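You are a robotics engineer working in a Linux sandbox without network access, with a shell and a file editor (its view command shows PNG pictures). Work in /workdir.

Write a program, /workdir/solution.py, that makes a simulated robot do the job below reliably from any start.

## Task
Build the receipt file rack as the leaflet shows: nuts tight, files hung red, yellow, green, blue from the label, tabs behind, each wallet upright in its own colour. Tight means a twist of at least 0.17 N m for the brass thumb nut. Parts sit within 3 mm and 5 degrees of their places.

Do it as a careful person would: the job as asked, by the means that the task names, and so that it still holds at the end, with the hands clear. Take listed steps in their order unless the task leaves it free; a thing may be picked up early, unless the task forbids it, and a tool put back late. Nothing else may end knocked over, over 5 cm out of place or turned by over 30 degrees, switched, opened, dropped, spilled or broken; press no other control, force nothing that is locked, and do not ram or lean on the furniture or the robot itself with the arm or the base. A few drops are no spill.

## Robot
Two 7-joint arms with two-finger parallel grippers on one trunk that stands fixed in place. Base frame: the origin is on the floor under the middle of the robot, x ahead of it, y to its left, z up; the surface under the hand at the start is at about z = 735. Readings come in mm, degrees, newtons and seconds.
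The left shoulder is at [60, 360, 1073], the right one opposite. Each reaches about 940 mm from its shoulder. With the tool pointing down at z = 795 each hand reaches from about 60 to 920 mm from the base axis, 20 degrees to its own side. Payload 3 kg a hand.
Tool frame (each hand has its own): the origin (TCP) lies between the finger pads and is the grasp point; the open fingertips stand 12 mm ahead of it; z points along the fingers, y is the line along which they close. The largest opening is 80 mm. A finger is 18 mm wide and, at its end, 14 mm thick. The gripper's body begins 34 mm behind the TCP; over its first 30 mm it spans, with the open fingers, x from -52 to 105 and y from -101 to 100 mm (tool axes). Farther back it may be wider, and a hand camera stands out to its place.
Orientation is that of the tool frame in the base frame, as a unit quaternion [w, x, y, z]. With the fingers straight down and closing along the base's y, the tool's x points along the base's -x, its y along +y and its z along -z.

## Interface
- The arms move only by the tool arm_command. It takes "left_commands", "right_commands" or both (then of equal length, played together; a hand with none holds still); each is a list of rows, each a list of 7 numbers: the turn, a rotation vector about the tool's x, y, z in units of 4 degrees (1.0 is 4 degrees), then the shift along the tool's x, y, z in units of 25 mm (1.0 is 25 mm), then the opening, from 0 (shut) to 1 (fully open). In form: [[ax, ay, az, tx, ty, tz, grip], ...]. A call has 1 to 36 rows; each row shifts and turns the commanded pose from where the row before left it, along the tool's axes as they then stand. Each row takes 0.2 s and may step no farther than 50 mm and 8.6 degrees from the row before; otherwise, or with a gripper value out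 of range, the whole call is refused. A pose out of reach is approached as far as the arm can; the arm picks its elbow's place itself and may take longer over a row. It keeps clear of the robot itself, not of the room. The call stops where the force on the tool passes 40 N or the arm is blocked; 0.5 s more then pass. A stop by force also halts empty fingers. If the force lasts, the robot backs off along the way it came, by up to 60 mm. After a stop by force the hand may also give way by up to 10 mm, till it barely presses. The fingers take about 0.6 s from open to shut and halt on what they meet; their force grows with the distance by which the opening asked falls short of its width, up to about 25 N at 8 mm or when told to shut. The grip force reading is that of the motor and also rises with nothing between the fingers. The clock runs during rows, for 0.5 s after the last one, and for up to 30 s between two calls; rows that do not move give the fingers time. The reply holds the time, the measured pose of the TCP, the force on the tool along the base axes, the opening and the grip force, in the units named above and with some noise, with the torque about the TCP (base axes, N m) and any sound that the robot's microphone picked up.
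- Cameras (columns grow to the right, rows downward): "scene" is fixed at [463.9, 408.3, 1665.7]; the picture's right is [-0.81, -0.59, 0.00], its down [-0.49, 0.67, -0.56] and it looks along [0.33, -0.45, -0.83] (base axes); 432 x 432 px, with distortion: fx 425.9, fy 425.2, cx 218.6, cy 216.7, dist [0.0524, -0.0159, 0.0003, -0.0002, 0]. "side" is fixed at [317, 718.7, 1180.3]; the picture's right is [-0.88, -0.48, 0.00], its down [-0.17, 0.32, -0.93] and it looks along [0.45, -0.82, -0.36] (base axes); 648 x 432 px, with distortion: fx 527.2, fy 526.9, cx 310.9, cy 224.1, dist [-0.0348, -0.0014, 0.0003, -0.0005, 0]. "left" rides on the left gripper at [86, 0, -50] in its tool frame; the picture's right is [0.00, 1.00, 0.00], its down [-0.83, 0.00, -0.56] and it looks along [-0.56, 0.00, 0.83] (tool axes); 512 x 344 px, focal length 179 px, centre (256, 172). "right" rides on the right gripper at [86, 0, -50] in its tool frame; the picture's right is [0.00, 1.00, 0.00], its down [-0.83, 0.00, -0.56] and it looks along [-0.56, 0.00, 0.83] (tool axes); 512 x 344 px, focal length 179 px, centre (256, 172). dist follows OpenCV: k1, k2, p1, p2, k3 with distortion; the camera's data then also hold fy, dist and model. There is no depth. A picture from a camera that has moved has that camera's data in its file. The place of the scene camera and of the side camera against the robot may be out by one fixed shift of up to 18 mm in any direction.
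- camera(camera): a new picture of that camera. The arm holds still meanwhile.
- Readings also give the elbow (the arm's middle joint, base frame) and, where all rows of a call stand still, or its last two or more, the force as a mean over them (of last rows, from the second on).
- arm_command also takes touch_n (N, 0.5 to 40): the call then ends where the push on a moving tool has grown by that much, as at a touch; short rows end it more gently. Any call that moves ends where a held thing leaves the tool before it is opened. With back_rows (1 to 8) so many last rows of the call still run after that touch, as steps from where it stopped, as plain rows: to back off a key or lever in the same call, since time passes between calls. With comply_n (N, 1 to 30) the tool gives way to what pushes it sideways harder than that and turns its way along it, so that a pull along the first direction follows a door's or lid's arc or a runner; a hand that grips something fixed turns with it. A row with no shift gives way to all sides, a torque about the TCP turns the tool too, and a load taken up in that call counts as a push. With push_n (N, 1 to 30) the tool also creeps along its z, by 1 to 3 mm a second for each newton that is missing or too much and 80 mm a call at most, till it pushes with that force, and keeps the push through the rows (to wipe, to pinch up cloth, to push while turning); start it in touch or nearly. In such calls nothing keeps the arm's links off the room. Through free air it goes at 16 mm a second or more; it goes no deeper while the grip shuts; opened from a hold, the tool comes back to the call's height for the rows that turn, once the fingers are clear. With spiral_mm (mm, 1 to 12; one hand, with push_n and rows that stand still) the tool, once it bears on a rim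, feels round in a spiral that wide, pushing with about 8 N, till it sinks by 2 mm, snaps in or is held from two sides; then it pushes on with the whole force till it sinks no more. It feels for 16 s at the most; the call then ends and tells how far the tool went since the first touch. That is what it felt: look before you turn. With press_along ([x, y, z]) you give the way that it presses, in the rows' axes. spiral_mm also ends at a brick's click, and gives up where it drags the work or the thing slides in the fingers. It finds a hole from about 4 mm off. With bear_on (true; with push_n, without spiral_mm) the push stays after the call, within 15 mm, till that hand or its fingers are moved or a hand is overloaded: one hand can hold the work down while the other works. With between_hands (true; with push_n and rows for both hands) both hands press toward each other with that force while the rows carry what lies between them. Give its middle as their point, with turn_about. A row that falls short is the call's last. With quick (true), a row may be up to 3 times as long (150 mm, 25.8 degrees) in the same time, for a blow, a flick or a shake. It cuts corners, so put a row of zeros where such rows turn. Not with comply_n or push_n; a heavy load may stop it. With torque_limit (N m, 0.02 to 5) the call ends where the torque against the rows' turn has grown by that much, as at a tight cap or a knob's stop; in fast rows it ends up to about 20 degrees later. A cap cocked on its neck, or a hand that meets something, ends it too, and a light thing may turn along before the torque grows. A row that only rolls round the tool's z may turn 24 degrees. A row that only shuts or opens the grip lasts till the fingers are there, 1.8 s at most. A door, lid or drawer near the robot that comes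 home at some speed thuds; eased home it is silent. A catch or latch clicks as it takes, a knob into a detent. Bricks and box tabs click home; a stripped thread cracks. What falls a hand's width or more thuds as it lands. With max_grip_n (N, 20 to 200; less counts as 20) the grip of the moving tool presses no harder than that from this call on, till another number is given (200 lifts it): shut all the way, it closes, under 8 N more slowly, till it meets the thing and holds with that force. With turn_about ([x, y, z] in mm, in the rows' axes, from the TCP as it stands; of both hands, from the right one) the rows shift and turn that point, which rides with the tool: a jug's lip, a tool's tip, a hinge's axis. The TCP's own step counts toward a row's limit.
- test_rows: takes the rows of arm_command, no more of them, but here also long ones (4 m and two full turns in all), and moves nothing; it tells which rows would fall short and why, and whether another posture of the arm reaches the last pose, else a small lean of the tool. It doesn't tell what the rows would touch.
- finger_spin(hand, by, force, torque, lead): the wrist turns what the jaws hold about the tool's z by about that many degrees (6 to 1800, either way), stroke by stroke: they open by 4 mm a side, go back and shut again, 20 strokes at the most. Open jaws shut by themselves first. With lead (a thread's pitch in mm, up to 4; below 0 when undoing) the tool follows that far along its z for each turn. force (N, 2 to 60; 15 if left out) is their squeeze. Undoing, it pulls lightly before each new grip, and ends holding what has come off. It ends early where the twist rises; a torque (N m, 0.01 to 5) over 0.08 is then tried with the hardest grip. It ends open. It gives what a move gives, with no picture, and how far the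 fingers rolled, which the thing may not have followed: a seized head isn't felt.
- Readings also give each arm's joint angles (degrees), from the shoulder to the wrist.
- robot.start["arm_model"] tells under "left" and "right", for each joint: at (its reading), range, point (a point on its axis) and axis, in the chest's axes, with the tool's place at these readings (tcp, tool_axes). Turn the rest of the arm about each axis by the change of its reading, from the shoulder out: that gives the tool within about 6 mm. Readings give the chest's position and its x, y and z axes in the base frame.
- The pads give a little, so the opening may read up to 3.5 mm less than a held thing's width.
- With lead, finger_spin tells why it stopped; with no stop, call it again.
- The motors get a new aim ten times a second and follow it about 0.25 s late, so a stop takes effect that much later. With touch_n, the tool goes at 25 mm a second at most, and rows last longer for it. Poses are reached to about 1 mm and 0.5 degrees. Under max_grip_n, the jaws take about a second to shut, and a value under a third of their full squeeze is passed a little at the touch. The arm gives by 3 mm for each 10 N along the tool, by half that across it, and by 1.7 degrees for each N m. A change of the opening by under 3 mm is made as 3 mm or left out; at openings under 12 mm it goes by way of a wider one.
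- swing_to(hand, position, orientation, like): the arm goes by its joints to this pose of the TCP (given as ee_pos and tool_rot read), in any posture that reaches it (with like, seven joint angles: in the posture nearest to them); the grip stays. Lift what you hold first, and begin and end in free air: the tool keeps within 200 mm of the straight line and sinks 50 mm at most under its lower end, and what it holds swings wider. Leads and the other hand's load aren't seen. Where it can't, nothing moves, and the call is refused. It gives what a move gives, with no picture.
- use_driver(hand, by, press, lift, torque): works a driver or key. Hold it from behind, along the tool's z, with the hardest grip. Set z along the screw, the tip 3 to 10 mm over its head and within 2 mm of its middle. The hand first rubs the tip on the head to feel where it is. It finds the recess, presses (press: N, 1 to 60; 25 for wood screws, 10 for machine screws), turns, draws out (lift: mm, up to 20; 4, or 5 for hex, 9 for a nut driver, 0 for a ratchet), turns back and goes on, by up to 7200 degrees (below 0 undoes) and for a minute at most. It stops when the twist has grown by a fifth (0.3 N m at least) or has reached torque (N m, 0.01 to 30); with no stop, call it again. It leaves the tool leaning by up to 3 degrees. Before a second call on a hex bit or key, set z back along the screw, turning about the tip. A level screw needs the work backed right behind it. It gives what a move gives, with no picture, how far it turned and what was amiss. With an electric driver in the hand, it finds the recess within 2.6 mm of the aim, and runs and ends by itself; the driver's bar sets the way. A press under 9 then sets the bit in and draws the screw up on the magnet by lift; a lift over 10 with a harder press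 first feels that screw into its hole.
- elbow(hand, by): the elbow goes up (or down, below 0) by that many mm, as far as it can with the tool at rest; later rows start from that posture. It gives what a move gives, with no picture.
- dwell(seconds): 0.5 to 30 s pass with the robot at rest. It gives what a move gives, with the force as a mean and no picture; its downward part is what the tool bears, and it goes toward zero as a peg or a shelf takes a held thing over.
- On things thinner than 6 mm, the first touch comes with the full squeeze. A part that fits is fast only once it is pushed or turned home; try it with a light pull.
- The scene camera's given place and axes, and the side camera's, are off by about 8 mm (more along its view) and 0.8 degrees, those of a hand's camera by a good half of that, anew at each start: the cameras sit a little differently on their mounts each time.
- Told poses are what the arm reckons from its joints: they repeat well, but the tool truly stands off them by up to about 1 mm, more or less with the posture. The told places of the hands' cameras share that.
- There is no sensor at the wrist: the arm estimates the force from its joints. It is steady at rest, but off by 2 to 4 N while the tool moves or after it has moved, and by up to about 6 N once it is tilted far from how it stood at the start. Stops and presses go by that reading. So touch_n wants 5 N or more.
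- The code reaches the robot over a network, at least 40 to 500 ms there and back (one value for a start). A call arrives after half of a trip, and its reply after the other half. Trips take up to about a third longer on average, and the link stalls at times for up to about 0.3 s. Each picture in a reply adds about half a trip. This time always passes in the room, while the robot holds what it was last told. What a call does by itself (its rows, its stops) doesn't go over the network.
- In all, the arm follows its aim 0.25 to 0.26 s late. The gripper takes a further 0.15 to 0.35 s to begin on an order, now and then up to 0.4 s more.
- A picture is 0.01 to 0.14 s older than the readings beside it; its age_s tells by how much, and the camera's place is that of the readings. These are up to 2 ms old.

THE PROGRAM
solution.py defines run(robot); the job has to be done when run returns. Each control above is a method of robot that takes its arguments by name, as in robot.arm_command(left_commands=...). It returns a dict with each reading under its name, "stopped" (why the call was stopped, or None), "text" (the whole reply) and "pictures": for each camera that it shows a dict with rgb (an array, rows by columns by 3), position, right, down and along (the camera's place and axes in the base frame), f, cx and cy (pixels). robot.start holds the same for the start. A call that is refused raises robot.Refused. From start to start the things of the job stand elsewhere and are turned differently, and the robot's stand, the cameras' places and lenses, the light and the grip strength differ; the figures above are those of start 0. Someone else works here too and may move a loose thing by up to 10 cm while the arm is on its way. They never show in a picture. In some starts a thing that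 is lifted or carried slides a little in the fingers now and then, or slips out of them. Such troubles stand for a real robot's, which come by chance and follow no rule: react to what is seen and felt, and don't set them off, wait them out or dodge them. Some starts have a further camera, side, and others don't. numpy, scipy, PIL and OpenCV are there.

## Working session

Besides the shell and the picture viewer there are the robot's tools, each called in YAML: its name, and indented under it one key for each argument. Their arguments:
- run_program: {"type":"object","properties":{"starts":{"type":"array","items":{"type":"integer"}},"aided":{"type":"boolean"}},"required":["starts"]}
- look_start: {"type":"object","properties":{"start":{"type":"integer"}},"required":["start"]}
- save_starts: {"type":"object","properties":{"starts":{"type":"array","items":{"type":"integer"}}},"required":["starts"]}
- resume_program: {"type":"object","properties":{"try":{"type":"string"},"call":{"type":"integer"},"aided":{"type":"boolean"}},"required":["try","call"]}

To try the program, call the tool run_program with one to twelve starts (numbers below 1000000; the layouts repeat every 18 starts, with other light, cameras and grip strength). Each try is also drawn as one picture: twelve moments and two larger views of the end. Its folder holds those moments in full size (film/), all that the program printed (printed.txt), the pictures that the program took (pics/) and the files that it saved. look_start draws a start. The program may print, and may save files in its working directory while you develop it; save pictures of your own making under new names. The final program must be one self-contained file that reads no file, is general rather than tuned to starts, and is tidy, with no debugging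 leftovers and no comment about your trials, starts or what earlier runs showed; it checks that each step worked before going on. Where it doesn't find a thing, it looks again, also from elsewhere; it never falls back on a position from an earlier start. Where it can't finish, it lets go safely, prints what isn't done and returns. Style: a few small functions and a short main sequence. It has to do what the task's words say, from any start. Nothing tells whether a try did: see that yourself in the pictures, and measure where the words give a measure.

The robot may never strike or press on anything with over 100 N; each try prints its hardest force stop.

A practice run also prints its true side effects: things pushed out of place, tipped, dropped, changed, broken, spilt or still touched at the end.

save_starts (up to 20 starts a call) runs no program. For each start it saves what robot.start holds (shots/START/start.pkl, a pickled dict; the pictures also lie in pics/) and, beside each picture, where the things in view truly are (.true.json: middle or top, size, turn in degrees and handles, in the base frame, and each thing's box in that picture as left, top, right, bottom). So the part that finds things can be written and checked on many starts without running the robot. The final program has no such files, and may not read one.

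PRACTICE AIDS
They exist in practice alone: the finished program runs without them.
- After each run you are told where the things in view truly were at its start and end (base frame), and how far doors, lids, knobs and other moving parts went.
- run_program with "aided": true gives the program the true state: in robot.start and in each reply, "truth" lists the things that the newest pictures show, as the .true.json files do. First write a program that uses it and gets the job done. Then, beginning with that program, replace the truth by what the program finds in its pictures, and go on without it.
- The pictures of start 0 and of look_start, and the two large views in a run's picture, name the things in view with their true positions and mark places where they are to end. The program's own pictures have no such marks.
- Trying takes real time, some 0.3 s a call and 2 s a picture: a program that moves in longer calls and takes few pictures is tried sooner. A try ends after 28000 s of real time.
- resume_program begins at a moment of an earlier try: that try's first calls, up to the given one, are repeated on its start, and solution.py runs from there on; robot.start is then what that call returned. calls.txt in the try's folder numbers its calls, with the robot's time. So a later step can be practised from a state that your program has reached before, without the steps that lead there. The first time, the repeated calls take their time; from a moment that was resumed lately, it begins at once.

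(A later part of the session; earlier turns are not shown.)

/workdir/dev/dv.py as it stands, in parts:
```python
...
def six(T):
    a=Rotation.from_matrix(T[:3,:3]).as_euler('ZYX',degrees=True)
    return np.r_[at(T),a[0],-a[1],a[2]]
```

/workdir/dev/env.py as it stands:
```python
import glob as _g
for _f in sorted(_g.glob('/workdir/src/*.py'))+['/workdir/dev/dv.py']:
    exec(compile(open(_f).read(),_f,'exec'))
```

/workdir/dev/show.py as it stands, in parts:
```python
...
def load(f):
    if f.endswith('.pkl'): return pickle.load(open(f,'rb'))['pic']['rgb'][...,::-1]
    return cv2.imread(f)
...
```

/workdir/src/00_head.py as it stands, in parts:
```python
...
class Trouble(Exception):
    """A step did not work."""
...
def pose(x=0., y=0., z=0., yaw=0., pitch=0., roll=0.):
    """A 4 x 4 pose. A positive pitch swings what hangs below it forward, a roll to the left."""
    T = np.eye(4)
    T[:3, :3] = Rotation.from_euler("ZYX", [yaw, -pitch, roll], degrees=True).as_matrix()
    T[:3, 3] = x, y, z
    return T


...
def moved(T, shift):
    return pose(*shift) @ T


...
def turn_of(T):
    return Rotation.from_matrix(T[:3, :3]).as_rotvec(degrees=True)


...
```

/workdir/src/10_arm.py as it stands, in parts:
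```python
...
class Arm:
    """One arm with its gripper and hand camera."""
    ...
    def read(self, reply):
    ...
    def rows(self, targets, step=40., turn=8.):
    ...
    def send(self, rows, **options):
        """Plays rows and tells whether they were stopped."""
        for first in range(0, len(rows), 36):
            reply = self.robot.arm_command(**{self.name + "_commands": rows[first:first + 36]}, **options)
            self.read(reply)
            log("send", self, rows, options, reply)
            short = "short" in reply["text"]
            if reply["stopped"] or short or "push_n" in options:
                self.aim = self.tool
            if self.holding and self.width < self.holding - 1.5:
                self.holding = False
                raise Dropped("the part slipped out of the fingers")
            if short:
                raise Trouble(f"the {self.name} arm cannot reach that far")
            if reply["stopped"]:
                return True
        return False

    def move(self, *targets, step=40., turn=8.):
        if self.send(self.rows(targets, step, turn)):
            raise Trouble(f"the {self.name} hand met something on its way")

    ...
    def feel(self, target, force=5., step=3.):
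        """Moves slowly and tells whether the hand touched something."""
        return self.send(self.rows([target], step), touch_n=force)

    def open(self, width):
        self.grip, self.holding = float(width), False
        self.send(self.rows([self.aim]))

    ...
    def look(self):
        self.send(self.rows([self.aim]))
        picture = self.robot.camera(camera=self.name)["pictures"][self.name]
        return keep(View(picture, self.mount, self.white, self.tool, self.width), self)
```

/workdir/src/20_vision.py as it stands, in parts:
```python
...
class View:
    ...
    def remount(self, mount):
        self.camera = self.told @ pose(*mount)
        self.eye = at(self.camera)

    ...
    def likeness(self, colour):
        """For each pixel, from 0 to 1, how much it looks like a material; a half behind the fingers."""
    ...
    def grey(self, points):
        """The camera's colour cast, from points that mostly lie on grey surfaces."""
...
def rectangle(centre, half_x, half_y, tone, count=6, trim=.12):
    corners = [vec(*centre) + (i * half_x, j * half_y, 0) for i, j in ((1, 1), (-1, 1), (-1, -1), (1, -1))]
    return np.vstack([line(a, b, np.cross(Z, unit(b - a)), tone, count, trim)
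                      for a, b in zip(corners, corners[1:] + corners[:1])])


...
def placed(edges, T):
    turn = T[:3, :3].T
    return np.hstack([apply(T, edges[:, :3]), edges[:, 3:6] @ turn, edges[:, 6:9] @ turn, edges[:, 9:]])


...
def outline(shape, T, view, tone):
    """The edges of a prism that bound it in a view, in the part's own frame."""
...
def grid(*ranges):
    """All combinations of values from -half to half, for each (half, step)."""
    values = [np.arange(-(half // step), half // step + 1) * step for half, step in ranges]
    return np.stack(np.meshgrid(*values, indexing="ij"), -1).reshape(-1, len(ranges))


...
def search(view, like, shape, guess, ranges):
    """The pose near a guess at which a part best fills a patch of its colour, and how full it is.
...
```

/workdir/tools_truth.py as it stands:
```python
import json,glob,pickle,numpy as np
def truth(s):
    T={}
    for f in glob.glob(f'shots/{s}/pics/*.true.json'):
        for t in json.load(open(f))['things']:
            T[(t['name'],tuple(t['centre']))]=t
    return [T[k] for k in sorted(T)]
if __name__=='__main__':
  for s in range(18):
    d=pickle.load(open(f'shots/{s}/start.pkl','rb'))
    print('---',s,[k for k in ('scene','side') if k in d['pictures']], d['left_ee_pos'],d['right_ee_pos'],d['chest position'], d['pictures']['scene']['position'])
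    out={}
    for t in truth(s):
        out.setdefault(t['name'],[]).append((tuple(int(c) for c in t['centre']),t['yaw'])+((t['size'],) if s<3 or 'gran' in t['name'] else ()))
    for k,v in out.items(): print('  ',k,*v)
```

View /workdir/start0/pics/000_scene.png

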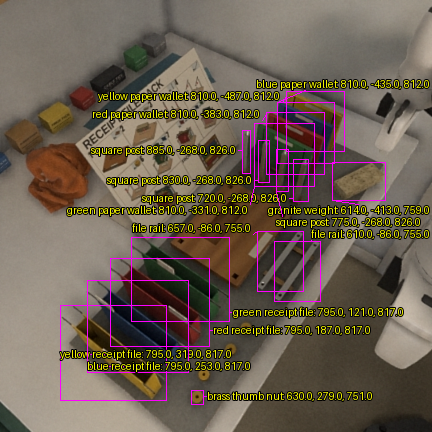

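View /workdir/start0/pics/000_side.png

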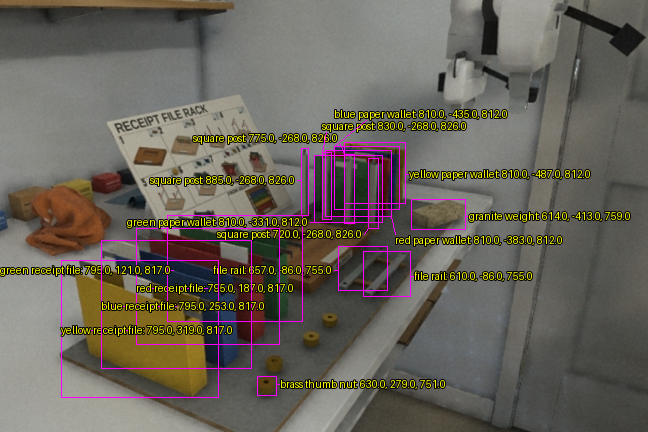

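```bash
cd /workdir; python3 tools_truth.py | grep -E "^---|gran|nut"; python3 -c "
import json
for t in json.load(open('shots/0/pics/000_scene.true.json'))['things']: print(t)"; ls v runs/003_start0 runs/004_start0; cat runs/007_start0/calls.txt | head -30
```

```text
--- 0 ['scene', 'side'] [405.4, 63.5, 1095.1] [570.9, -363.5, 995.9] [-0.0, 0.1, 1073.0] [ 463.9  408.3 1665.7]
   brass thumb nut ((630, 279, 751), -90.0, [22.0, 22.0, 14.0])
   granite weight ((614, -413, 759), -114.0, [130.0, 50.0, 30.0])
--- 1 ['scene', 'side'] [535.4, 199.3, 1021.0] [562.7, -304.1, 1058.7] [-0.1, 0.0, 1073.0] [ 511.4   37.7 1829.3]
   brass thumb nut ((630, 379, 751), -90.0, [22.0, 22.0, 14.0])
   granite weight ((612, -281, 759), 171.0, [130.0, 50.0, 30.0])
--- 2 ['scene', 'side'] [483.4, 38.0, 994.6] [451.4, -397.5, 1066.7] [-0.0, -0.1, 1073.0] [ 286.1   -8.  2093.5]
   brass thumb nut ((639, 283, 751), -100.0, [22.0, 22.0, 14.0])
   granite weight ((663, -397, 759), -99.0, [130.0, 50.0, 30.0])
--- 3 ['scene', 'side'] [478.5, 79.1, 1065.0] [517.2, -259.6, 1038.6] [-0.1, 0.0, 1073.2] [ 435.4  183.  1777. ]
   brass thumb nut ((630, 379, 751), -90.0)
   granite weight ((672, -371, 759), -108.0, [130.0, 50.0, 30.0])
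--- 4 ['scene', 'side'] [667.5, 168.0, 1073.5] [540.7, -316.8, 991.4] [0.1, 0.1, 1073.1] [ 484.8 -250.4 1810.7]
   brass thumb nut ((630, 329, 751), -90.0)
   granite weight ((645, -433, 759), -115.0, [130.0, 50.0, 30.0])
--- 5 ['scene', 'side'] [601.0, 179.5, 1025.7] [566.5, -331.1, 1081.8] [-0.2, -0.1, 1072.9] [ 502.7  316.1 1755.2]
   brass thumb nut ((630, 379, 751), -90.0)
   granite weight ((626, -325, 759), 152.0, [130.0, 50.0, 30.0])
--- 6 ['scene', 'side'] [610.2, 164.2, 1087.6] [602.1, -327.9, 1063.3] [-0.2, 0.0, 1072.9] [ 887.7   55.9 1811. ]
   brass thumb nut ((642, 397, 751), 102.0)
   granite weight ((644, -354, 759), 119.0, [130.0, 50.0, 30.0])
--- 7 ['scene', 'side'] [583.9, 116.2, 989.4] [593.0, -283.7, 1061.1] [-0.0, 0.1, 1072.9] [ 480.3  102.4 1814.9]
   brass thumb nut ((630, 379, 751), -90.0)
   granite weight ((617, -306, 759), -13.0, [130.0, 50.0, 30.0])
--- 8 ['scene', 'side'] [605.6, 230.6, 1068.8] [603.2, -248.3, 1056.4] [0.1, 0.0, 1073.1] [ 293.1  282.8 2111.9]
   brass thumb nut ((630, 429, 751), -90.0)
   granite weight ((623, -286, 759), -12.0, [130.0, 50.0, 30.0])
--- 9 ['scene', 'side'] [619.7, 138.4, 1020.0] [568.4, -353.6, 1095.2] [-0.1, 0.1, 1072.9] [ 410.3  366.7 2094. ]
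   brass thumb nut ((618, 398, 751), 65.0)
   granite weight ((634, -324, 759), 3.0, [130.0, 50.0, 30.0])
--- 10 ['scene', 'side'] [664.0, 172.2, 1041.2] [423.5, -302.8, 1061.7] [-0.1, -0.1, 1073.1] [ 292.1  218.8 2098.6]
   brass thumb nut ((630, 379, 751), -90.0)
   granite weight ((644, -322, 759), 55.0, [130.0, 50.0, 30.0])
--- 11 ['scene', 'side'] [661.5, 149.4, 1036.7] [463.5, -266.4, 1066.8] [0.0, 0.2, 1072.9] [ 367.1  273.8 2121.9]
   brass thumb nut ((630, 379, 751), -90.0)
   granite weight ((638, -258, 759), -114.0, [130.0, 50.0, 30.0])
--- 12 ['scene', 'side'] [504.2, 109.6, 995.2] [484.8, -386.1, 1061.3] [-0.1, -0.0, 1073.0] [ 524.9 -138.3 1800.4]
   brass thumb nut ((630, 329, 751), -90.0)
   granite weight ((640, -326, 759), -90.0, [130.0, 50.0, 30.0])
--- 13 ['scene', 'side'] [546.4, 97.3, 1090.3] [482.5, -333.4, 1088.9] [-0.1, 0.1, 1073.0] [ 546.4 -120.  1818.4]
   brass thumb nut ((630, 329, 751), -90.0)
   granite weight ((615, -300, 759), -134.0, [130.0, 50.0, 30.0])
--- 14 ['scene', 'side'] [610.8, 138.4, 1066.1] [574.7, -270.6, 1041.0] [-0.0, 0.0, 1073.0] [ 907.5   41.4 1792.8]
   brass thumb nut ((630, 379, 751), -90.0)
   granite weight ((673, -292, 759), 99.0, [130.0, 50.0, 30.0])
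--- 15 ['scene', 'side'] [406.5, 60.6, 1067.9] [463.0, -288.6, 1068.2] [-0.1, -0.2, 1073.0] [ 518.5  -74.2 1830.9]
   brass thumb nut ((630, 397, 751), -14.0)
   granite weight ((627, -383, 759), -169.0, [130.0, 50.0, 30.0])
--- 16 ['scene', 'side'] [502.2, 113.3, 1014.7] [445.4, -264.6, 1025.0] [0.0, 0.1, 1073.1] [ 341.7  -24.6 2156.1]
   brass thumb nut ((630, 329, 751), -90.0)
   granite weight ((613, -387, 759), -24.0, [130.0, 50.0, 30.0])
--- 17 ['scene', 'side'] [481.0, 64.1, 1038.4] [561.9, -325.1, 1065.2] [-0.2, 0.0, 1073.0] [ 461.4   68.7 1809.9]
   brass thumb nut ((610, 324, 751), -97.0)
   granite weight ((626, -394, 759), 60.0, [130.0, 50.0, 30.0])
{'name': 'granite weight', 'centre': [614.0, -413.0, 759.0], 'size': [130.0, 50.0, 30.0], 'yaw': -114.0, 'tilt': 0, 'foot_top_z': [744.0, 774.0], 'box': [332, 162, 385, 200]}
{'name': 'square post', 'centre': [720.0, -268.0, 826.0], 'size': [12.0, 12.0, 165.0], 'yaw': -90.0, 'tilt': 0, 'foot_top_z': [744.0, 909.0], 'box': [293, 159, 308, 201]}
{'name': 'square post', 'centre': [775.0, -268.0, 826.0], 'size': [12.0, 12.0, 165.0], 'yaw': -90.0, 'tilt': 0, 'foot_top_z': [744.0, 909.0], 'box': [276, 149, 288, 191]}
{'name': 'square post', 'centre': [830.0, -268.0, 826.0], 'size': [12.0, 12.0, 165.0], 'yaw': -90.0, 'tilt': 0, 'foot_top_z': [744.0, 909.0], 'box': [258, 140, 269, 182]}
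{'name': 'square post', 'centre': [885.0, -268.0, 826.0], 'size': [12.0, 12.0, 165.0], 'yaw': -90.0, 'tilt': 0, 'foot_top_z': [744.0, 909.0], 'box': [242, 130, 250, 173]}
{'name': 'file rail', 'centre': [610.0, -86.0, 755.0], 'size': [188.0, 14.0, 6.0], 'yaw': -90.0, 'tilt': 0, 'foot_top_z': [752.0, 758.0], 'box': [274, 241, 320, 301]}
{'name': 'file rail', 'centre': [657.0, -86.0, 755.0], 'size': [188.0, 14.0, 6.0], 'yaw': -90.0, 'tilt': 0, 'foot_top_z': [752.0, 758.0], 'box': [257, 231, 303, 291]}
{'name': 'red receipt file', 'centre': [795.0, 187.0, 817.0], 'size': [237.0, 30.0, 147.0], 'yaw': 0.0, 'tilt': 0, 'foot_top_z': [744.0, 891.0], 'box': [110, 258, 209, 346]}
{'name': 'red paper wallet', 'centre': [810.0, -383.0, 812.0], 'size': [164.0, 11.0, 136.0], 'yaw': 0.0, 'tilt': 0, 'foot_top_z': [744.0, 880.0], 'box': [266, 112, 324, 174]}
{'name': 'yellow receipt file', 'centre': [795.0, 319.0, 817.0], 'size': [237.0, 30.0, 147.0], 'yaw': 0.0, 'tilt': 0, 'foot_top_z': [744.0, 891.0], 'box': [60, 305, 166, 400]}
{'name': 'yellow paper wallet', 'centre': [810.0, -487.0, 812.0], 'size': [164.0, 11.0, 136.0], 'yaw': 0.0, 'tilt': 0, 'foot_top_z': [744.0, 880.0], 'box': [286, 91, 344, 151]}
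{'name': 'green receipt file', 'centre': [795.0, 121.0, 817.0], 'size': [237.0, 30.0, 147.0], 'yaw': 0.0, 'tilt': 0, 'foot_top_z': [744.0, 891.0], 'box': [131, 237, 229, 321]}
{'name': 'green paper wallet', 'centre': [810.0, -331.0, 812.0], 'size': [164.0, 11.0, 136.0], 'yaw': 0.0, 'tilt': 0, 'foot_top_z': [744.0, 880.0], 'box': [254, 123, 314, 186]}
{'name': 'blue receipt file', 'centre': [795.0, 253.0, 817.0], 'size': [237.0, 30.0, 147.0], 'yaw': 0.0, 'tilt': 0, 'foot_top_z': [744.0, 891.0], 'box': [87, 280, 188, 372]}
{'name': 'blue paper wallet', 'centre': [810.0, -435.0, 812.0], 'size': [164.0, 11.0, 136.0], 'yaw': 0.0, 'tilt': 0, 'foot_top_z': [744.0, 880.0], 'box': [277, 102, 334, 163]}
{'name': 'brass thumb nut', 'centre': [630.0, 279.0, 751.0], 'size': [22.0, 22.0, 14.0], 'yaw': -90.0, 'tilt': 0, 'foot_top_z': [744.0, 758.0], 'box': [191, 390, 203, 404]}
runs/003_start0:
a0.pkl
a1.pkl
a2.pkl
a3.pkl
a4.pkl
a5.pkl
calls.txt
film
film.png
pics
printed.txt
solution.py

runs/004_start0:
a0.pkl
a1.pkl
calls.txt
film
film.png
pics
printed.txt
solution.py

v:
a.png
b.png
scenes.png
side0.png
1 2.3 s arm_command
2 3.7 s arm_command
3 4.0 s camera
4 4.3 s camera
5 6.7 s arm_command
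6 6.9 s camera
7 10.4 s arm_command
8 10.8 s camera
9 13.2 s arm_command
10 13.5 s camera
11 17.3 s arm_command
12 17.5 s camera
13 20.2 s arm_command
14 20.5 s camera
15 22.2 s arm_command
16 22.4 s camera
17 23.7 s arm_command
18 24.0 s camera
19 25.9 s arm_command
20 26.1 s camera
21 29.1 s arm_command
22 32.2 s arm_command
23 32.5 s camera
24 36.0 s arm_command
25 36.2 s camera
26 38.6 s arm_command
27 38.9 s camera
28 42.5 s arm_command
29 42.8 s camera
30 45.5 s arm_command
```

```bash
cd /workdir; cat > dev/t2.py <<'E'
exec(open('/workdir/dev/env.py').read())
ims=[]
for i in (1,4):
    d=pickle.load(open(f'runs/003_start0/a{i}.pkl','rb'))
    im=d['pic']['rgb'][::-1,::-1,::-1]
    ims.append(cv2.resize(np.clip(im*1.2,0,255).astype(np.uint8),None,fx=3,fy=3,interpolation=cv2.INTER_CUBIC))
cv2.imwrite('v/a.png',ims[1]); cv2.imwrite('v/b.png',ims[0])
E
python3 dev/t2.py
```

```text
(no output)
```

View /workdir/v/a.png

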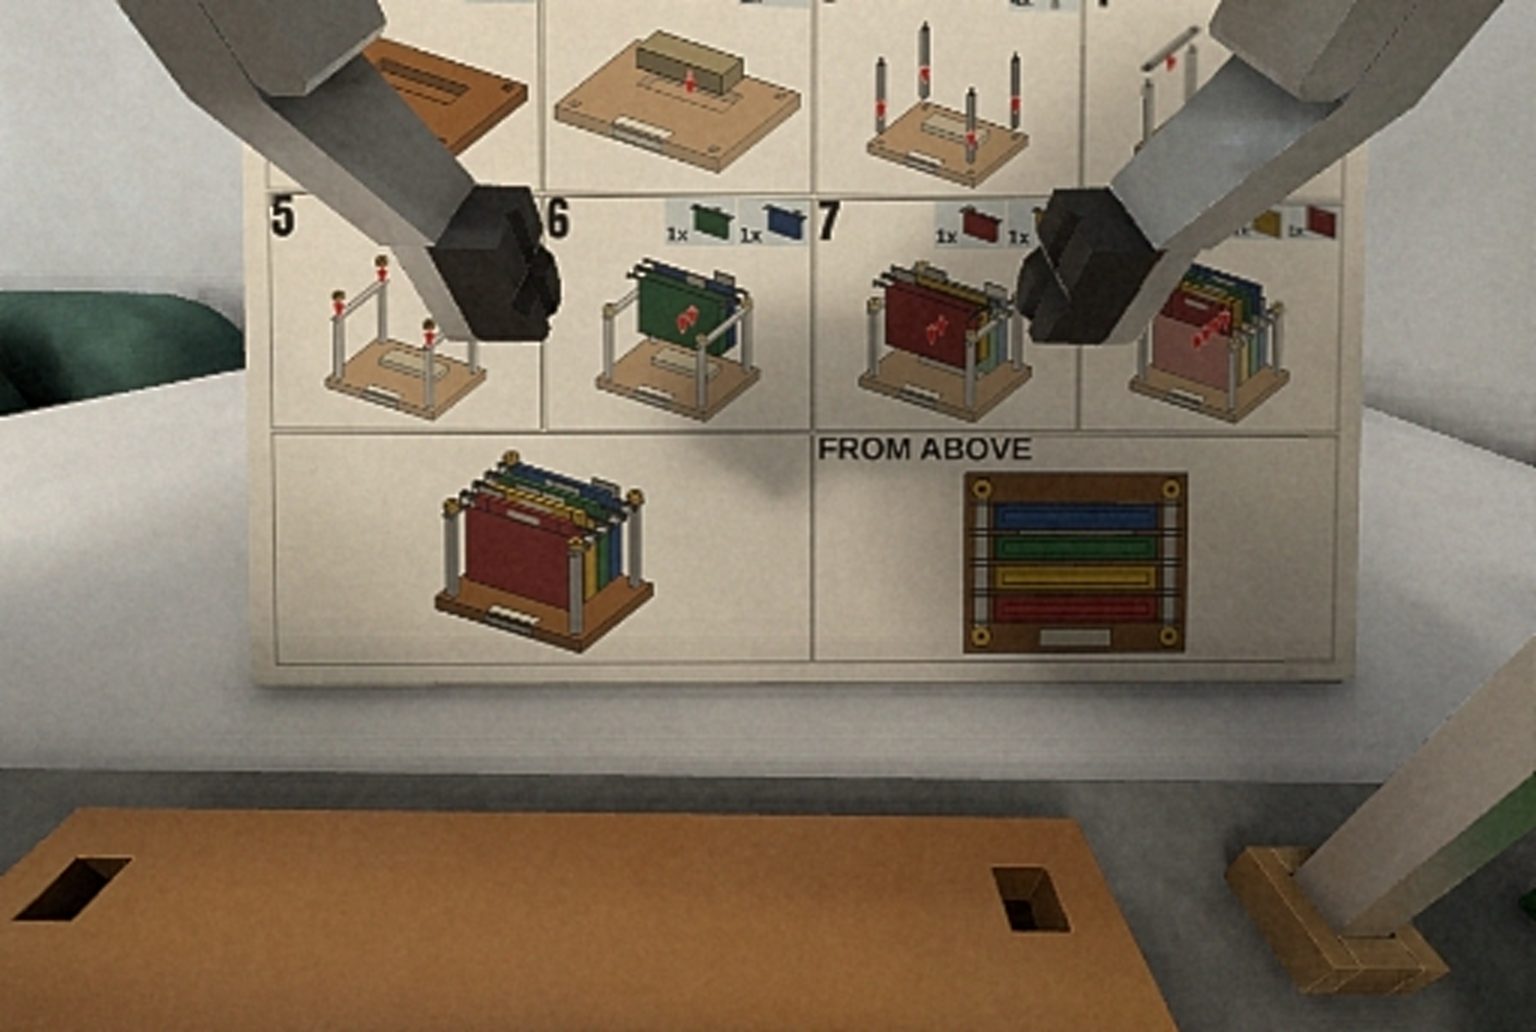

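```bash
cd /workdir; cat > dev/t2.py <<'E'
exec(open('/workdir/dev/env.py').read())
d=pickle.load(open(f'runs/003_start0/a4.pkl','rb'))
im=d['pic']['rgb'][::-1,::-1].astype(np.float32)
# nut centres (x3 px)
src=(np.array([[981.5,489],[1172,489],[1168.5,636.5],[981,636.5]])+.5)/3-.5
# refine by centroid of yellow ring
from scipy import ndimage as ni
yel=np.clip(im[...,1]-im[...,2]-20,0,None)
out=[]
for p in src:
    for _ in range(8):
        yy,xx=np.mgrid[:im.shape[0],:im.shape[1]]
        w=yel*(np.hypot(xx-p[0],yy-p[1])<4.2)
        p=np.array([(w*xx).sum(),(w*yy).sum()])/w.sum()
    out.append(p)
print(src,np.array(out))
S=4
dst=np.array([[-106,-82],[106,-82],[106,82],[-106,82]])*S+[140*S,110*S]
H=cv2.getPerspectiveTransform(np.float32(out),np.float32(dst))
w=cv2.warpPerspective(im,H,(280*S,220*S),flags=cv2.INTER_CUBIC)
prof=w[:,90*S:190*S].mean(1)
for i in range(20*S,200*S,S): print(110-i/S,prof[i].round(0), end=' | ')
cv2.imwrite('v/a.png',np.clip(w[...,::-1]*2.5,0,255).astype(np.uint8))
E
python3 dev/t2.py
```

```text
[[326.83 162.67]
 [390.33 162.67]
 [389.17 211.83]
 [326.67 211.83]] [[327.04 162.53]
 [389.81 162.66]
 [389.26 211.53]
 [326.34 211.67]]
90.0 [51. 33. 17.] | 89.0 [51. 33. 16.] | 88.0 [51. 33. 16.] | 87.0 [50. 33. 16.] | 86.0 [50. 32. 16.] | 85.0 [50. 32. 16.] | 84.0 [50. 32. 16.] | 83.0 [50. 32. 16.] | 82.0 [50. 32. 15.] | 81.0 [50. 32. 15.] | 80.0 [50. 32. 15.] | 79.0 [50. 32. 15.] | 78.0 [50. 32. 15.] | 77.0 [50. 32. 15.] | 76.0 [49. 31. 15.] | 75.0 [49. 31. 15.] | 74.0 [49. 32. 16.] | 73.0 [49. 33. 18.] | 72.0 [50. 34. 20.] | 71.0 [49. 34. 21.] | 70.0 [45. 33. 22.] | 69.0 [41. 30. 21.] | 68.0 [36. 27. 20.] | 67.0 [30. 24. 20.] | 66.0 [24. 20. 20.] | 65.0 [20. 18. 20.] | 64.0 [17. 18. 22.] | 63.0 [17. 20. 27.] | 62.0 [20. 24. 32.] | 61.0 [23. 28.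 37.] | 60.0 [22. 28. 38.] | 59.0 [17. 24. 35.] | 58.0 [13. 20. 31.] | 57.0 [11. 19. 31.] | 56.0 [14. 22. 34.] | 55.0 [18. 27. 40.] | 54.0 [22. 32. 45.] | 53.0 [23. 33. 47.] | 52.0 [23. 33. 47.] | 51.0 [21. 31. 46.] | 50.0 [19. 30. 44.] | 49.0 [18. 28. 43.] | 48.0 [17. 27. 42.] | 47.0 [16. 26. 40.] | 46.0 [16. 26. 40.] | 45.0 [17. 26. 40.] | 44.0 [18. 27. 40.] | 43.0 [19. 27. 39.] | 42.0 [21. 28. 40.] | 41.0 [21. 28. 38.] | 40.0 [21. 26. 34.] | 39.0 [16. 20. 26.] | 38.0 [13. 15. 19.] | 37.0 [17. 17. 18.] | 36.0 [31. 30. 27.] | 35.0 [47. 46. 41.] | 34.0 [59. 57. 50.] | 33.0 [56. 55. 46.] | 32.0 [42. 42. 32.] | 31.0 [27. 28. 17.] | 30.0 [17. 21.  9.] | 29.0 [18. 24. 11.] | 28.0 [23. 30. 17.] | 27.0 [25. 34. 21.] | 26.0 [21. 32. 18.] | 25.0 [15. 27. 13.] | 24.0 [12. 24. 10.] | 23.0 [13. 26. 11.] | 22.0 [17. 32. 16.] | 21.0 [22. 37. 21.] | 20.0 [25. 41. 24.] | 19.0 [25. 42. 25.] | 18.0 [24. 41. 24.] | 17.0 [23. 40. 22.] | 16.0 [23. 40. 22.] | 15.0 [23. 40. 22.] | 14.0 [22. 39. 22.] | 13.0 [20. 36. 20.] | 12.0 [17. 33. 17.] | 11.0 [14. 30. 14.] | 10.0 [14. 28. 14.] | 9.0 [17. 30. 17.] | 8.0 [22. 34. 21.] | 7.0 [24. 35. 22.] | 6.0 [22. 30. 18.] | 5.0 [17. 23. 11.] | 4.0 [15. 17.  6.] | 3.0 [19. 18.  6.] | 2.0 [28. 24. 12.] | 1.0 [38. 31. 19.] | 0.0 [43. 34. 20.] | -1.0 [41. 30. 15.] | -2.0 [36. 24.  8.] | -3.0 [35. 23.  3.] | -4.0 [44. 31.  8.] | -5.0 [56. 42. 17.] | -6.0 [68. 54. 25.] | -7.0 [72. 58. 26.] | -8.0 [70. 55. 21.] | -9.0 [65. 49. 14.] | -10.0 [62. 45.  9.] | -11.0 [61. 44.  6.] | -12.0 [61. 44.  6.] | -13.0 [64. 46.  7.] | -14.0 [68. 50.  9.] | -15.0 [73. 55. 13.] | -16.0 [78. 59. 16.] | -17.0 [82. 63. 21.] | -18.0 [86. 67. 24.] | -19.0 [86. 68. 26.] | -20.0 [80. 63. 24.] | -21.0 [66. 49. 15.] | -22.0 [49. 33.  5.] | -23.0 [39. 23. -0.] | -24.0 [43. 28.  5.] | -25.0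 [57. 42. 17.] | -26.0 [70. 56. 28.] | -27.0 [71. 57. 29.] | -28.0 [61. 48. 21.] | -29.0 [47. 34. 10.] | -30.0 [37. 24.  3.] | -31.0 [35. 22.  4.] | -32.0 [37. 25.  9.] | -33.0 [39. 26. 13.] | -34.0 [37. 23. 11.] | -35.0 [32. 17.  8.] | -36.0 [30. 13.  4.] | -37.0 [31. 11.  4.] | -38.0 [35. 13.  7.] | -39.0 [41. 16. 11.] | -40.0 [47. 19. 15.] | -41.0 [50. 20. 16.] | -42.0 [51. 20. 16.] | -43.0 [51. 19. 15.] | -44.0 [49. 16. 13.] | -45.0 [46. 12.  9.] | -46.0 [44.  9.  6.] | -47.0 [45. 10.  6.] | -48.0 [49. 13.  9.] | -49.0 [54. 17. 13.] | -50.0 [58. 20. 17.] | -51.0 [60. 22. 18.] | -52.0 [60. 22. 19.] | -53.0 [58. 21. 18.] | -54.0 [54. 18. 14.] | -55.0 [48. 13. 10.] | -56.0 [43. 10.  6.] | -57.0 [42.  9.  6.] | -58.0 [44. 13. 10.] | -59.0 [49. 18. 15.] | -60.0 [50. 21. 18.] | -61.0 [48. 20. 17.] | -62.0 [44. 17. 13.] | -63.0 [40. 14. 10.] | -64.0 [37. 13.  8.] | -65.0 [34. 12.  6.] | -66.0 [34. 13.  7.] | -67.0 [35. 17.  9.] | -68.0 [38. 21. 12.] | -69.0 [42. 26. 16.] | -70.0 [44. 30. 19.] | -71.0 [41. 29. 17.] | -72.0 [37. 25. 13.] | -73.0 [36. 25. 13.] | -74.0 [42. 32. 20.] | -75.0 [53. 44. 32.] | -76.0 [63. 54. 43.] | -77.0 [70. 62. 50.] | -78.0 [69. 62. 50.] | -79.0 [66. 58. 47.] | -80.0 [62. 55. 44.] | -81.0 [61. 54. 43.] | -82.0 [61. 54. 43.] | -83.0 [61. 54. 42.] | -84.0 [61. 53. 42.] | -85.0 [61. 53. 42.] | -86.0 [61. 53. 42.] | -87.0 [62. 54. 43.] | -88.0 [65. 56. 45.] | -89.0 [67. 58. 48.] | 
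```

View /workdir/v/a.png

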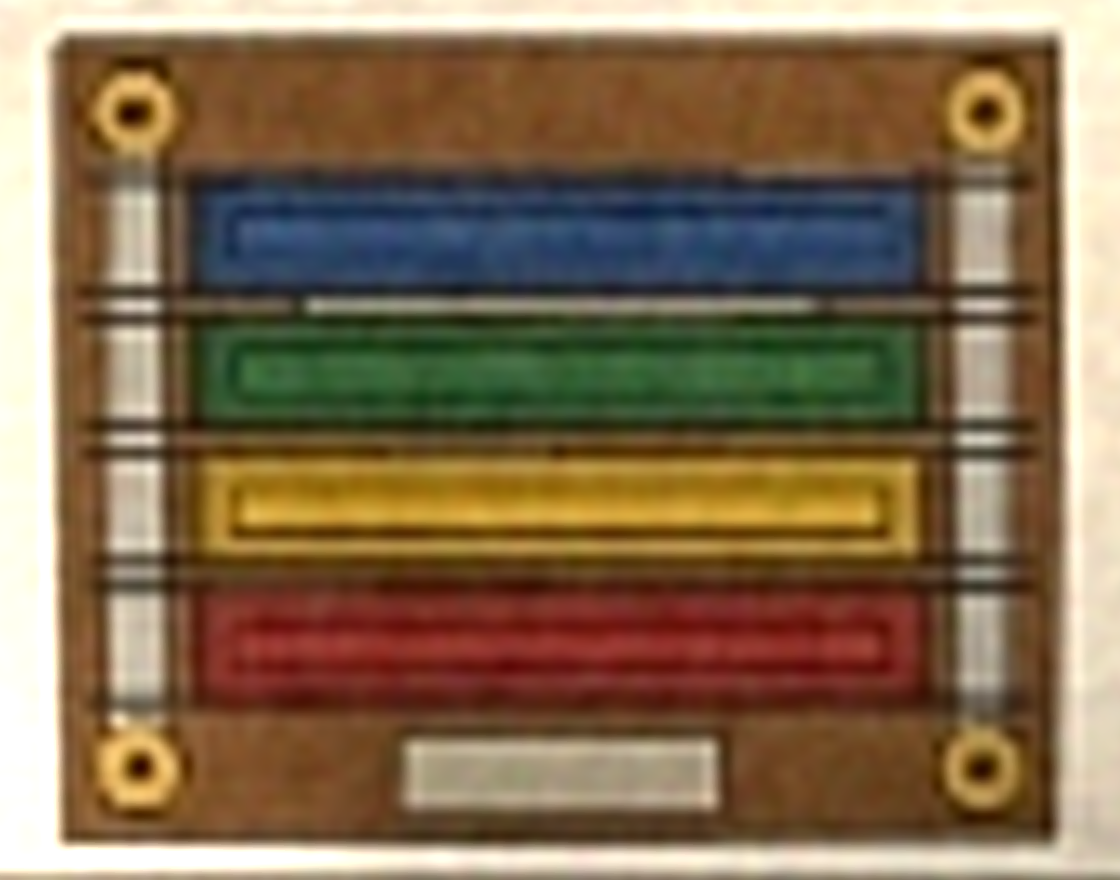

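```bash
cd /workdir
sed -i '/log("send"/d; s/return keep(View(picture, self.mount, self.white, self.tool, self.width), self)/return View(picture, self.mount, self.white, self.tool, self.width)/' src/10_arm.py
cat > dev/build.sh <<'E'
#!/bin/bash
cd /workdir
if [ "$1" = final ]; then cat src/*.py | grep -v '#dev$' | python3 -c "import sys; print(sys.stdin.read().rstrip())" > solution.py
else cat src/*.py dev/dv.py dev/hooks.py dev/cfg.py > solution.py; fi
python3 -m py_compile solution.py && wc -l solution.py
E
chmod +x dev/build.sh
cat > dev/hooks.py <<'E'

# ---- dev hooks
import traceback, time as _time
RESUME=None; FIRST=None; LAST=None; VERBOSE=False
def experiment(job): pass
CALLS=[0]; _LOG=open('log.txt','w'); _P=print
def note(*a):
    _P(f'[{CALLS[0]}]',*[np.round(x,2) if isinstance(x,(float,np.ndarray)) else x for x in a],file=_LOG,flush=True)
def print(*a):
    _P(*a); note(*a)
class Counted:
    def __init__(s,r): s._r=r; s.start=r.start; s.Refused=r.Refused; s.last=r.start; s.truth={}
    def __getattr__(s,n):
        f=getattr(s._r,n)
        def g(**k):
            CALLS[0]+=1
            s.last=f(**k); return s.last
        return g
_send=Arm.send
def _logged(self,rows,**o):
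    aim=self.aim
    try: return _send(self,rows,**o)
    finally:
        r=self.robot.last
        if VERBOSE or o or r['stopped']:
            note(' ',self.name[0],len(rows),o or '','at',at(self.tool),'err',at(self.tool)-at(aim),turn_of(self.tool@inv(aim)).round(1),'f',self.force,'w',self.width,(r['stopped'] or '')[:110])
        extra=[l for l in r['text'].split('\n') if l.strip() and not l.startswith(('time_s','left_','right_','chest')) and l[:40] not in (r['stopped'] or '')]
        if extra: note('   TEXT',' | '.join(extra)[:400])
Arm.send=_logged
_look=Arm.look
def _kept(self,*a,**k):
    v=_look(self,*a,**k); v.call=CALLS[0]
    d=dict(v.__dict__); d['rgb']=d['rgb'].astype(np.float16)
    pickle.dump(dict(view=d,truth=self.robot.last.get('truth')),open(f'v{CALLS[0]}.pkl','wb'))
    return v
Arm.look=_kept
def save(job,name):
    job.right.send(job.right.rows([job.right.aim]))
    st=dict(calls=CALLS[0],job={k:v for k,v in job.__dict__.items() if k not in('robot','left','right')},
            arms={h:{k:v for k,v in getattr(job,h).__dict__.items() if k!='robot'} for h in('left','right')})
    pickle.dump(st,open(f'ck_{name}.pkl','wb')); note('== checkpoint',name,'call',CALLS[0],'t',job.robot.last['time_s'])
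def run(robot):
    robot=Counted(robot)
    if RESUME:
        st=pickle.load(open('/workdir/runs/'+RESUME+'.pkl','rb')); CALLS[0]=st['calls']
        job=Job.__new__(Job); job.__dict__.update(st['job']); job.robot=robot
        for h in('left','right'):
            a=Arm.__new__(Arm); a.__dict__.update(st['arms'][h]); a.robot=robot; setattr(job,h,a)
    else: job=Job(robot)
    try:
        S=steps(); names=[n for n,_ in S]
        if FIRST!='-':
            for i in range(names.index(FIRST) if FIRST else 0,names.index(LAST)+1 if LAST else len(S)):
                attempt(job,*S[i]); save(job,str(i))
        experiment(job)
    except Exception as e:
        note(traceback.format_exc()[-900:]); print('FAILED',repr(e))
    save(job,'end')
E
cat > src/30_job.py <<'E'
# ---------------------------------------------------------------- the kit

MAT = 744.              # height of the mat on which the kit lies
FIX = (0, 1)            # a range that is not searched

# Places on the base, from the middle of its top; its label is toward -x.
SOCKETS = [vec(i * 82, j * 106, 0) for j in (1, -1) for i in (1, -1)]
POCKET = vec(30, 0, 0)
BASE = box(200, 250, 22)
BASE_EDGES = np.vstack([np.delete(rectangle((0, 0, 0), 100, 125, WARM, 12, .05), np.s_[12:24], 0),
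                        *(rectangle(socket, 6.2, 6.2, (DARK - WARM) / 2, 3, .25) for socket in SOCKETS),
                        rectangle(POCKET, 25.7, 65.7, DARK, 8), rectangle((-84, 0, 0), 10.4, 40.4, PAPER)])
WEIGHT = box(130, 50, 30)


class Job:
    """The two arms and what is known of the rack."""

    def __init__(self, robot):
        self.robot, self.left, self.right = robot, Arm(robot, "left"), Arm(robot, "right")
        self.base = None


def hand(x, y, z, yaw=0., pitch=0., roll=0.):
    return pose(x, y, z, yaw, pitch, roll) @ DOWN


def park(arm):
    home = hand(540, arm.side * 300, 1040)
    arm.move(moved(arm.aim, (0, 0, max(0, 1000 - arm.aim[2, 3]))), home)


def locate(view, colour, shape, guess, ranges, tone=ANY):
    """The pose of a part that stands on a level surface near a guess, or None."""
    T, full = search(view, view.likeness(colour), shape, guess, ranges)
    edges = outline(shape, T, view, tone)
    x, share = fit([view], lambda x, _: placed(edges, T @ pose(x[0], x[1], 0, x[2])), (3, 3, 3), (3, 2, 1.5))
    T = T @ pose(x[0], x[1], 0, x[2])
    note("locate", colour, view.call, six(T), full, share)  #dev
    return T if full > .6 and share > .4 else None


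def calibrate(job, arm):
    """Finds the base and, from several views of it, how the hand camera sits on its mount."""
    other = job.left if arm is job.right else job.right
    park(other)
    park(arm)
    view = arm.look()
    arm.white = view.grey(vec(650, 0, MAT) + grid((70, 4), (500, 4), FIX))
    base = locate(arm.look(), "wood", BASE, pose(780, 0, MAT + 22), [(150, 10), (300, 10), FIX, (30, 6), FIX])
    if base is None:
        raise Trouble("the base is not in sight")
    views = []
    for x, y, z, yaw, pitch in ((-120, 50, 200, 0, 0), (-80, 90, 200, -90, 0), (-130, 30, 210, 45, 0),
                                (-60, 20, 200, 0, 35), (-90, 20, 95, 0, 10)):
        arm.move(hand(*at(base) + (x, arm.side * y, z), arm.side * yaw, pitch))
        views.append(arm.look())

    def model(x, view):
        view.remount(x[:6])
        return placed(BASE_EDGES, base @ pose(*x[6:]))

    x, share = fit(views, model, (5, 5, 5, .5, .5, .5, 20, 20, 5, 5), (12, 8, 5, 3, 2, 2))
    note("calibrate", x, share)  #dev
    if share < .6:
        raise Trouble("the pictures of the base do not agree")
    arm.mount, job.base = x[:6], base @ pose(*x[6:])
    note("base", six(job.base))  #dev


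E
cat > src/90_main.py <<'E'
# ---------------------------------------------------------------- the job

def steps():
    return [("cal l", lambda job: calibrate(job, job.left)),
            ("cal r", lambda job: calibrate(job, job.right))]


def attempt(job, name, step):
    step(job)
E
cat > dev/cfg.py <<'E'
def experiment(job):
    A=job.right
    A.move(hand(700,-300,1040))
    try: A.move(hand(900,-300,1040))
    except Trouble as e: print(e)
    print(A.text)
    A.aim=A.tool
    park(A)
E
dev/build.sh dev
```

```text
554 solution.py
```

run_program:
  starts: [14]

```text
start 14: the program ran to its end; ended at 54 s after 48 calls; force stops 0; side effects: none; picture: runs/008_start14/film.png
truly, at the start (base frame, mm): granite weight middle [673.0, -292.0, 759.0], turned 99.0 degrees; square post middle [720.0, -168.0, 826.0], turned -90.0 degrees; square post middle [775.0, -168.0, 826.0], turned -90.0 degrees; square post middle [830.0, -168.0, 826.0], turned -90.0 degrees; square post middle [885.0, -168.0, 826.0], turned -90.0 degrees; file rail middle [610.0, 14.0, 755.0], turned -90.0 degrees; file rail middle [657.0, 14.0, 755.0], turned -90.0 degrees; red receipt file middle [795.0, 287.0, 817.0], turned 0.0 degrees; red paper wallet middle [810.0, -283.0, 812.0], turned 0.0 degrees; yellow receipt file middle [795.0, 419.0, 817.0], turned 0.0 degrees; yellow paper wallet middle [810.0, -387.0, 812.0], turned 0.0 degrees; green receipt file middle [795.0, 221.0, 817.0], turned 0.0 degrees; green paper wallet middle [810.0, -231.0, 812.0], turned 0.0 degrees; blue receipt file middle [795.0, 353.0, 817.0], turned 0.0 degrees; blue paper wallet middle [810.0, -335.0, 812.0], turned 0.0 degrees; brass thumb nut middle [630.0, 379.0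, 751.0], turned -90.0 degrees
truly, at the end (base frame, mm): granite weight middle [673.0, -292.0, 759.0], turned 99.0 degrees; square post middle [720.0, -168.0, 826.0], turned -90.0 degrees; square post middle [775.0, -168.0, 826.0], turned -90.0 degrees; square post middle [830.0, -168.0, 826.0], turned -90.0 degrees; square post middle [885.0, -168.0, 826.0], turned -90.0 degrees; file rail middle [610.0, 14.0, 755.0], turned -90.0 degrees; file rail middle [657.0, 14.0, 755.0], turned -90.0 degrees; red receipt file middle [795.0, 287.0, 817.0], turned 0.0 degrees; red paper wallet middle [810.0, -283.0, 812.0], turned 0.0 degrees; yellow receipt file middle [795.0, 419.0, 817.0], turned 0.0 degrees; yellow paper wallet middle [810.0, -387.0, 812.0], turned 0.0 degrees; green receipt file middle [795.0, 221.0, 817.0], turned 0.0 degrees; green paper wallet middle [810.0, -231.0, 812.0], turned 0.0 degrees; blue receipt file middle [795.0, 353.0, 817.0], turned 0.0 degrees; blue paper wallet middle [810.0, -335.0, 812.0], turned 0.0 degrees; brass thumb nut middle [630.0, 379.0, 751.0], turned -90.0 degrees
the right arm cannot reach that far
time_s: 50.7
left_ee_pos: [539.9, 300.3, 1040.3]
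left_tool_rot: [-0.001, 0.001, 1.0, -0.002]
left_wrist_force: [0.0, -0.4, 1.0]
left_ft_torque: [0.29, 0.06, 0.17]
left_gripper_width: 80.1
left_grasp_force: 0.1
left_joint angles: [6.1, -8.8, 0.9, 133.4, 0.4, 55.5, 6.7]
left_elbow: [93.1, 354.7, 1397.9]
right_ee_pos: [843.9, -300.8, 1039.6]
right_tool_rot: [0.001, 0.001, 1.0, 0.002]
right_wrist_force: [-1.1, -0.3, -2.1]
right_ft_torque: [0.16, -0.16, 0.14]
right_gripper_width: 80.1
right_grasp_force: 0.1
right_joint angles: [1.5, 58.9, 8.5, 31.7, -7.0, 89.6, 6.0]
right_elbow: [371.8, -340.0, 1166.8]
right hand out of reach, approached as far as the arm can: row 4 (row 4: the arm is stretched; short by 17.0 mm and 0.0 degrees)
right joints allow a turn about the tool's z of: [110.0, -220.0]
chest position: [0.2, 0.0, 1073.0]
chest axes: [[1.0, 0.0001, -0.0001], [-0.0001, 1.0, 0.0], [0.0001, 0.0, 1.0]]
```

```bash
cd /workdir; ls runs; cat runs/008*/log.txt | cut -c1-300; tail -3 runs/008*/calls.txt
```

```text
002_start0
003_start0
004_start0
005_start0
006_start0
007_start0
007_start8
008_start14
[1]    TEXT right joints allow a turn about the tool's z of: [110.0, -220.0]
[2]    TEXT left joints allow a turn about the tool's z of: [220.0, -110.0]
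[3]    TEXT left joints allow a turn about the tool's z of: [220.0, -110.0]
[5]    TEXT left joints allow a turn about the tool's z of: [220.0, -110.0]
[6] locate wood 6 [801.71   9.94 766.    -0.48  -0.     0.  ] 0.87377995 0.83
[7]    TEXT left joints allow a turn about the tool's z of: [260.0, -100.0]
[8]    TEXT left joints allow a turn about the tool's z of: [260.0, -100.0]
[10]    TEXT left joints allow a turn about the tool's z of: [160.0, -200.0]
[11]    TEXT left joints allow a turn about the tool's z of: [160.0, -200.0]
[13]    TEXT left joints allow a turn about the tool's z of: [300.0, -50.0]
[14]    TEXT left joints allow a turn about the tool's z of: [300.0, -50.0]
[16]    TEXT left joints allow a turn about the tool's z of: [280.0, -120.0]
[17]    TEXT left joints allow a turn about the tool's z of: [280.0, -120.0]
[19]    TEXT left joints allow a turn about the tool's z of: [270.0, -110.0]
[20]    TEXT left joints allow a turn about the tool's z of: [270.0, -110.0]
[21] calibrate [-0.34 -0.99 -5.17 -0.01 -0.59 -0.25 -0.77  3.96  0.2   0.44] 0.98
[21] base [800.97  13.91 766.2   -0.03  -0.     0.  ]
[22]    TEXT right joints allow a turn about the tool's z of: [110.0, -220.0]
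[22] == checkpoint 0 call 22 t 22.6
[23]    TEXT left joints allow a turn about the tool's z of: [220.0, -110.0]
[24]    TEXT right joints allow a turn about the tool's z of: [110.0, -220.0]
[25]    TEXT right joints allow a turn about the tool's z of: [110.0, -220.0]
[27]    TEXT right joints allow a turn about the tool's z of: [110.0, -220.0]
[28] locate wood 28 [803.1   18.4  766.     0.62  -0.     0.  ] 0.8403853 0.85
[29]    TEXT right joints allow a turn about the tool's z of: [100.0, -260.0]
[30]    TEXT right joints allow a turn about the tool's z of: [100.0, -260.0]
[32]    TEXT right joints allow a turn about the tool's z of: [190.0, -160.0]
[33]    TEXT right joints allow a turn about the tool's z of: [190.0, -160.0]
[35]    TEXT right joints allow a turn about the tool's z of: [50.0, -310.0]
[36]    TEXT right joints allow a turn about the tool's z of: [50.0, -310.0]
[38]    TEXT right joints allow a turn about the tool's z of: [110.0, -280.0]
[39]    TEXT right joints allow a turn about the tool's z of: [110.0, -280.0]
[41]    TEXT right joints allow a turn about the tool's z of: [110.0, -270.0]
[42]    TEXT right joints allow a turn about the tool's z of: [110.0, -270.0]
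[43] calibrate [ 3.38 -3.19  1.38  0.28  0.25 -0.23 -2.7  -4.09  0.38 -0.72] 0.98
[43] base [800.44  14.28 766.38  -0.1   -0.     0.  ]
[44]    TEXT right joints allow a turn about the tool's z of: [110.0, -270.0]
[44] == checkpoint 1 call 44 t 46.7
[45]    TEXT right joints allow a turn about the tool's z of: [110.0, -240.0]
[46]    TEXT right hand out of reach, approached as far as the arm can: row 4 (row 4: the arm is stretched; short by 17.0 mm and 0.0 degrees) | right joints allow a turn about the tool's z of: [110.0, -220.0]
[46] the right arm cannot reach that far
[46] time_s: 50.7
left_ee_pos: [539.9, 300.3, 1040.3]
left_tool_rot: [-0.001, 0.001, 1.0, -0.002]
left_wrist_force: [0.0, -0.4, 1.0]
left_ft_torque: [0.29, 0.06, 0.17]
left_gripper_width: 80.1
left_grasp_force: 0.1
left_joint angles: [6.1, -8.8, 0.9, 133.4, 0.4, 55.5, 6.7]
left_elbow: [93.1, 354.7, 1397.9]
right_ee_pos: [843.9, -300.8, 1039.6]
right_tool_rot: [0.001, 0.001, 1.0, 0.002]
right_wrist_force: [-1.1, -0.3, -2.1]
right_ft_torque: [0.16, -0.16, 0.14]
right_gripper_width: 80.1
right_grasp_force: 0.1
right_joint angles: [1.5, 58.9, 8.5, 31.7, -7.0, 89.6, 6.0]
right_elbow: [371.8, -340.0, 1166.8]
right hand out of reach, approached as far as the arm can: row 4 (row 4: the arm is stretched; short by 17.0 mm and 0.0 degrees)
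right joints allow a turn about the tool's z of: [110.0, -220.0]
chest position: [0.2, 0.0, 1073.0]
chest axes: [[1.0, 0.0001, -0.0001], [-0.0001, 1.0, 0.0], [0.0001, 0.0, 1.0]]
[47]    TEXT right joints allow a turn about the tool's z of: [110.0, -210.0]
[48]    TEXT right joints allow a turn about the tool's z of: [110.0, -210.0]
[48] == checkpoint end call 48 t 54.4
46 50.7 s arm_command
47 53.6 s arm_command
48 54.4 s arm_command
```

```bash
cd /workdir; sed -i "s/('time_s','left_','right_','chest')/('time_s','left_','right_','chest','left joints','right joints')/" dev/hooks.py
sed -i 's/short = "short" in reply\["text"\]/short = "short by" in reply["text"]/' src/10_arm.py
python3 - <<'E'
import re
p='/workdir/src/10_arm.py'; s=open(p).read()
s=s.replace('''    def open(self, width):''','''    def press(self, target, force, way=-Z, step=4., **options):
        """Moves while it pushes one way with a force."""
        along = (way @ self.aim[:3, :3]).tolist()
        self.send(self.rows([target] + 3 * [target], step), push_n=force, press_along=along, **options)

    def open(self, width):''')
open(p,'w').write(s)
E
cat > src/40_weight.py <<'E'
# ---------------------------------------------------------------- base and weight

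def find_base(job, views):
    x, share = fit(views, lambda x, _: placed(BASE_EDGES, job.base @ pose(*x)), (10, 10, .2, 5), (8, 5, 3, 2, 2))
    job.base = job.base @ pose(*x)
    note("base", views[0].call, six(job.base), share)  #dev
    return share


def draw_base(job):
    """Pulls the base up to the rests of the rails, which brings its rear within reach."""
    arm = job.left if job.base[1, 3] > 0 else job.right
    park(job.right if arm is job.left else job.left)
    arm.open(80)
    inside = job.base @ hand(*POCKET + (-6, 0, 5), 0, 18)
    arm.move(moved(inside, (-60, 0, 100)), moved(inside, (0, 0, 20)))
    if arm.feel(inside):
        raise Trouble("the fingers missed the pocket")
    arm.feel(moved(inside, (-45, 0, 0)), 12)
    arm.move(moved(arm.aim, (4, 0, 0)), moved(arm.aim, (4, 0, 30)))
    job.base = moved(job.base, (-28, 0, 0))
    arm.move(job.base @ hand(-70, 0, 110, 0, 10))
    find_base(job, [arm.look()])
    park(arm)


def drag(arm, top, by, force):
    """Slides a flat part along under the shut fingertips."""
    touch = hand(*top + (0, 0, 14), 0, 15)
    arm.open(0)
    arm.move(moved(touch, (-40, 0, 150)), moved(touch, (0, 0, 40)), moved(touch, (0, 0, 5)))
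    if not arm.feel(moved(touch, (0, 0, -5))):
        raise Trouble("the part is not where it was seen")
    arm.press(arm.aim, force)
    arm.press(moved(arm.aim, by), force)
    arm.move(moved(arm.aim, (0, 0, 20)), moved(arm.aim, (0, 0, 160)))


E
cat > dev/cfg.py <<'E'
RESUME='008_start14/ck_1'; FIRST='-'
def fw(A,g,r):
    return locate(A.look(),"granite",WEIGHT,g,r)
def experiment(job):
    A=job.right
    draw_base(job)
    save(job,'pulled')
    W=fw(A,pose(650,job.base[1,3]-330,774),[(120,6),(200,6),FIX,(90,9),FIX])
    for F in (8,18):
        A.move(hand(W[0,3]-90,W[1,3],940))
        W=fw(A,W,[(40,4),(40,4),FIX,(30,6),FIX])
        drag(A,at(W),(-25,0,0),F)
    A.open(80)
    A.move(hand(W[0,3]-90,W[1,3],940))
    W=fw(A,W,[(40,4),(40,4),FIX,(30,6),FIX])
    drag(A,vec(657,14,758),(-15,0,0),6)
    A.open(80); A.look()
E
dev/build.sh dev
```

```text
606 solution.py
```

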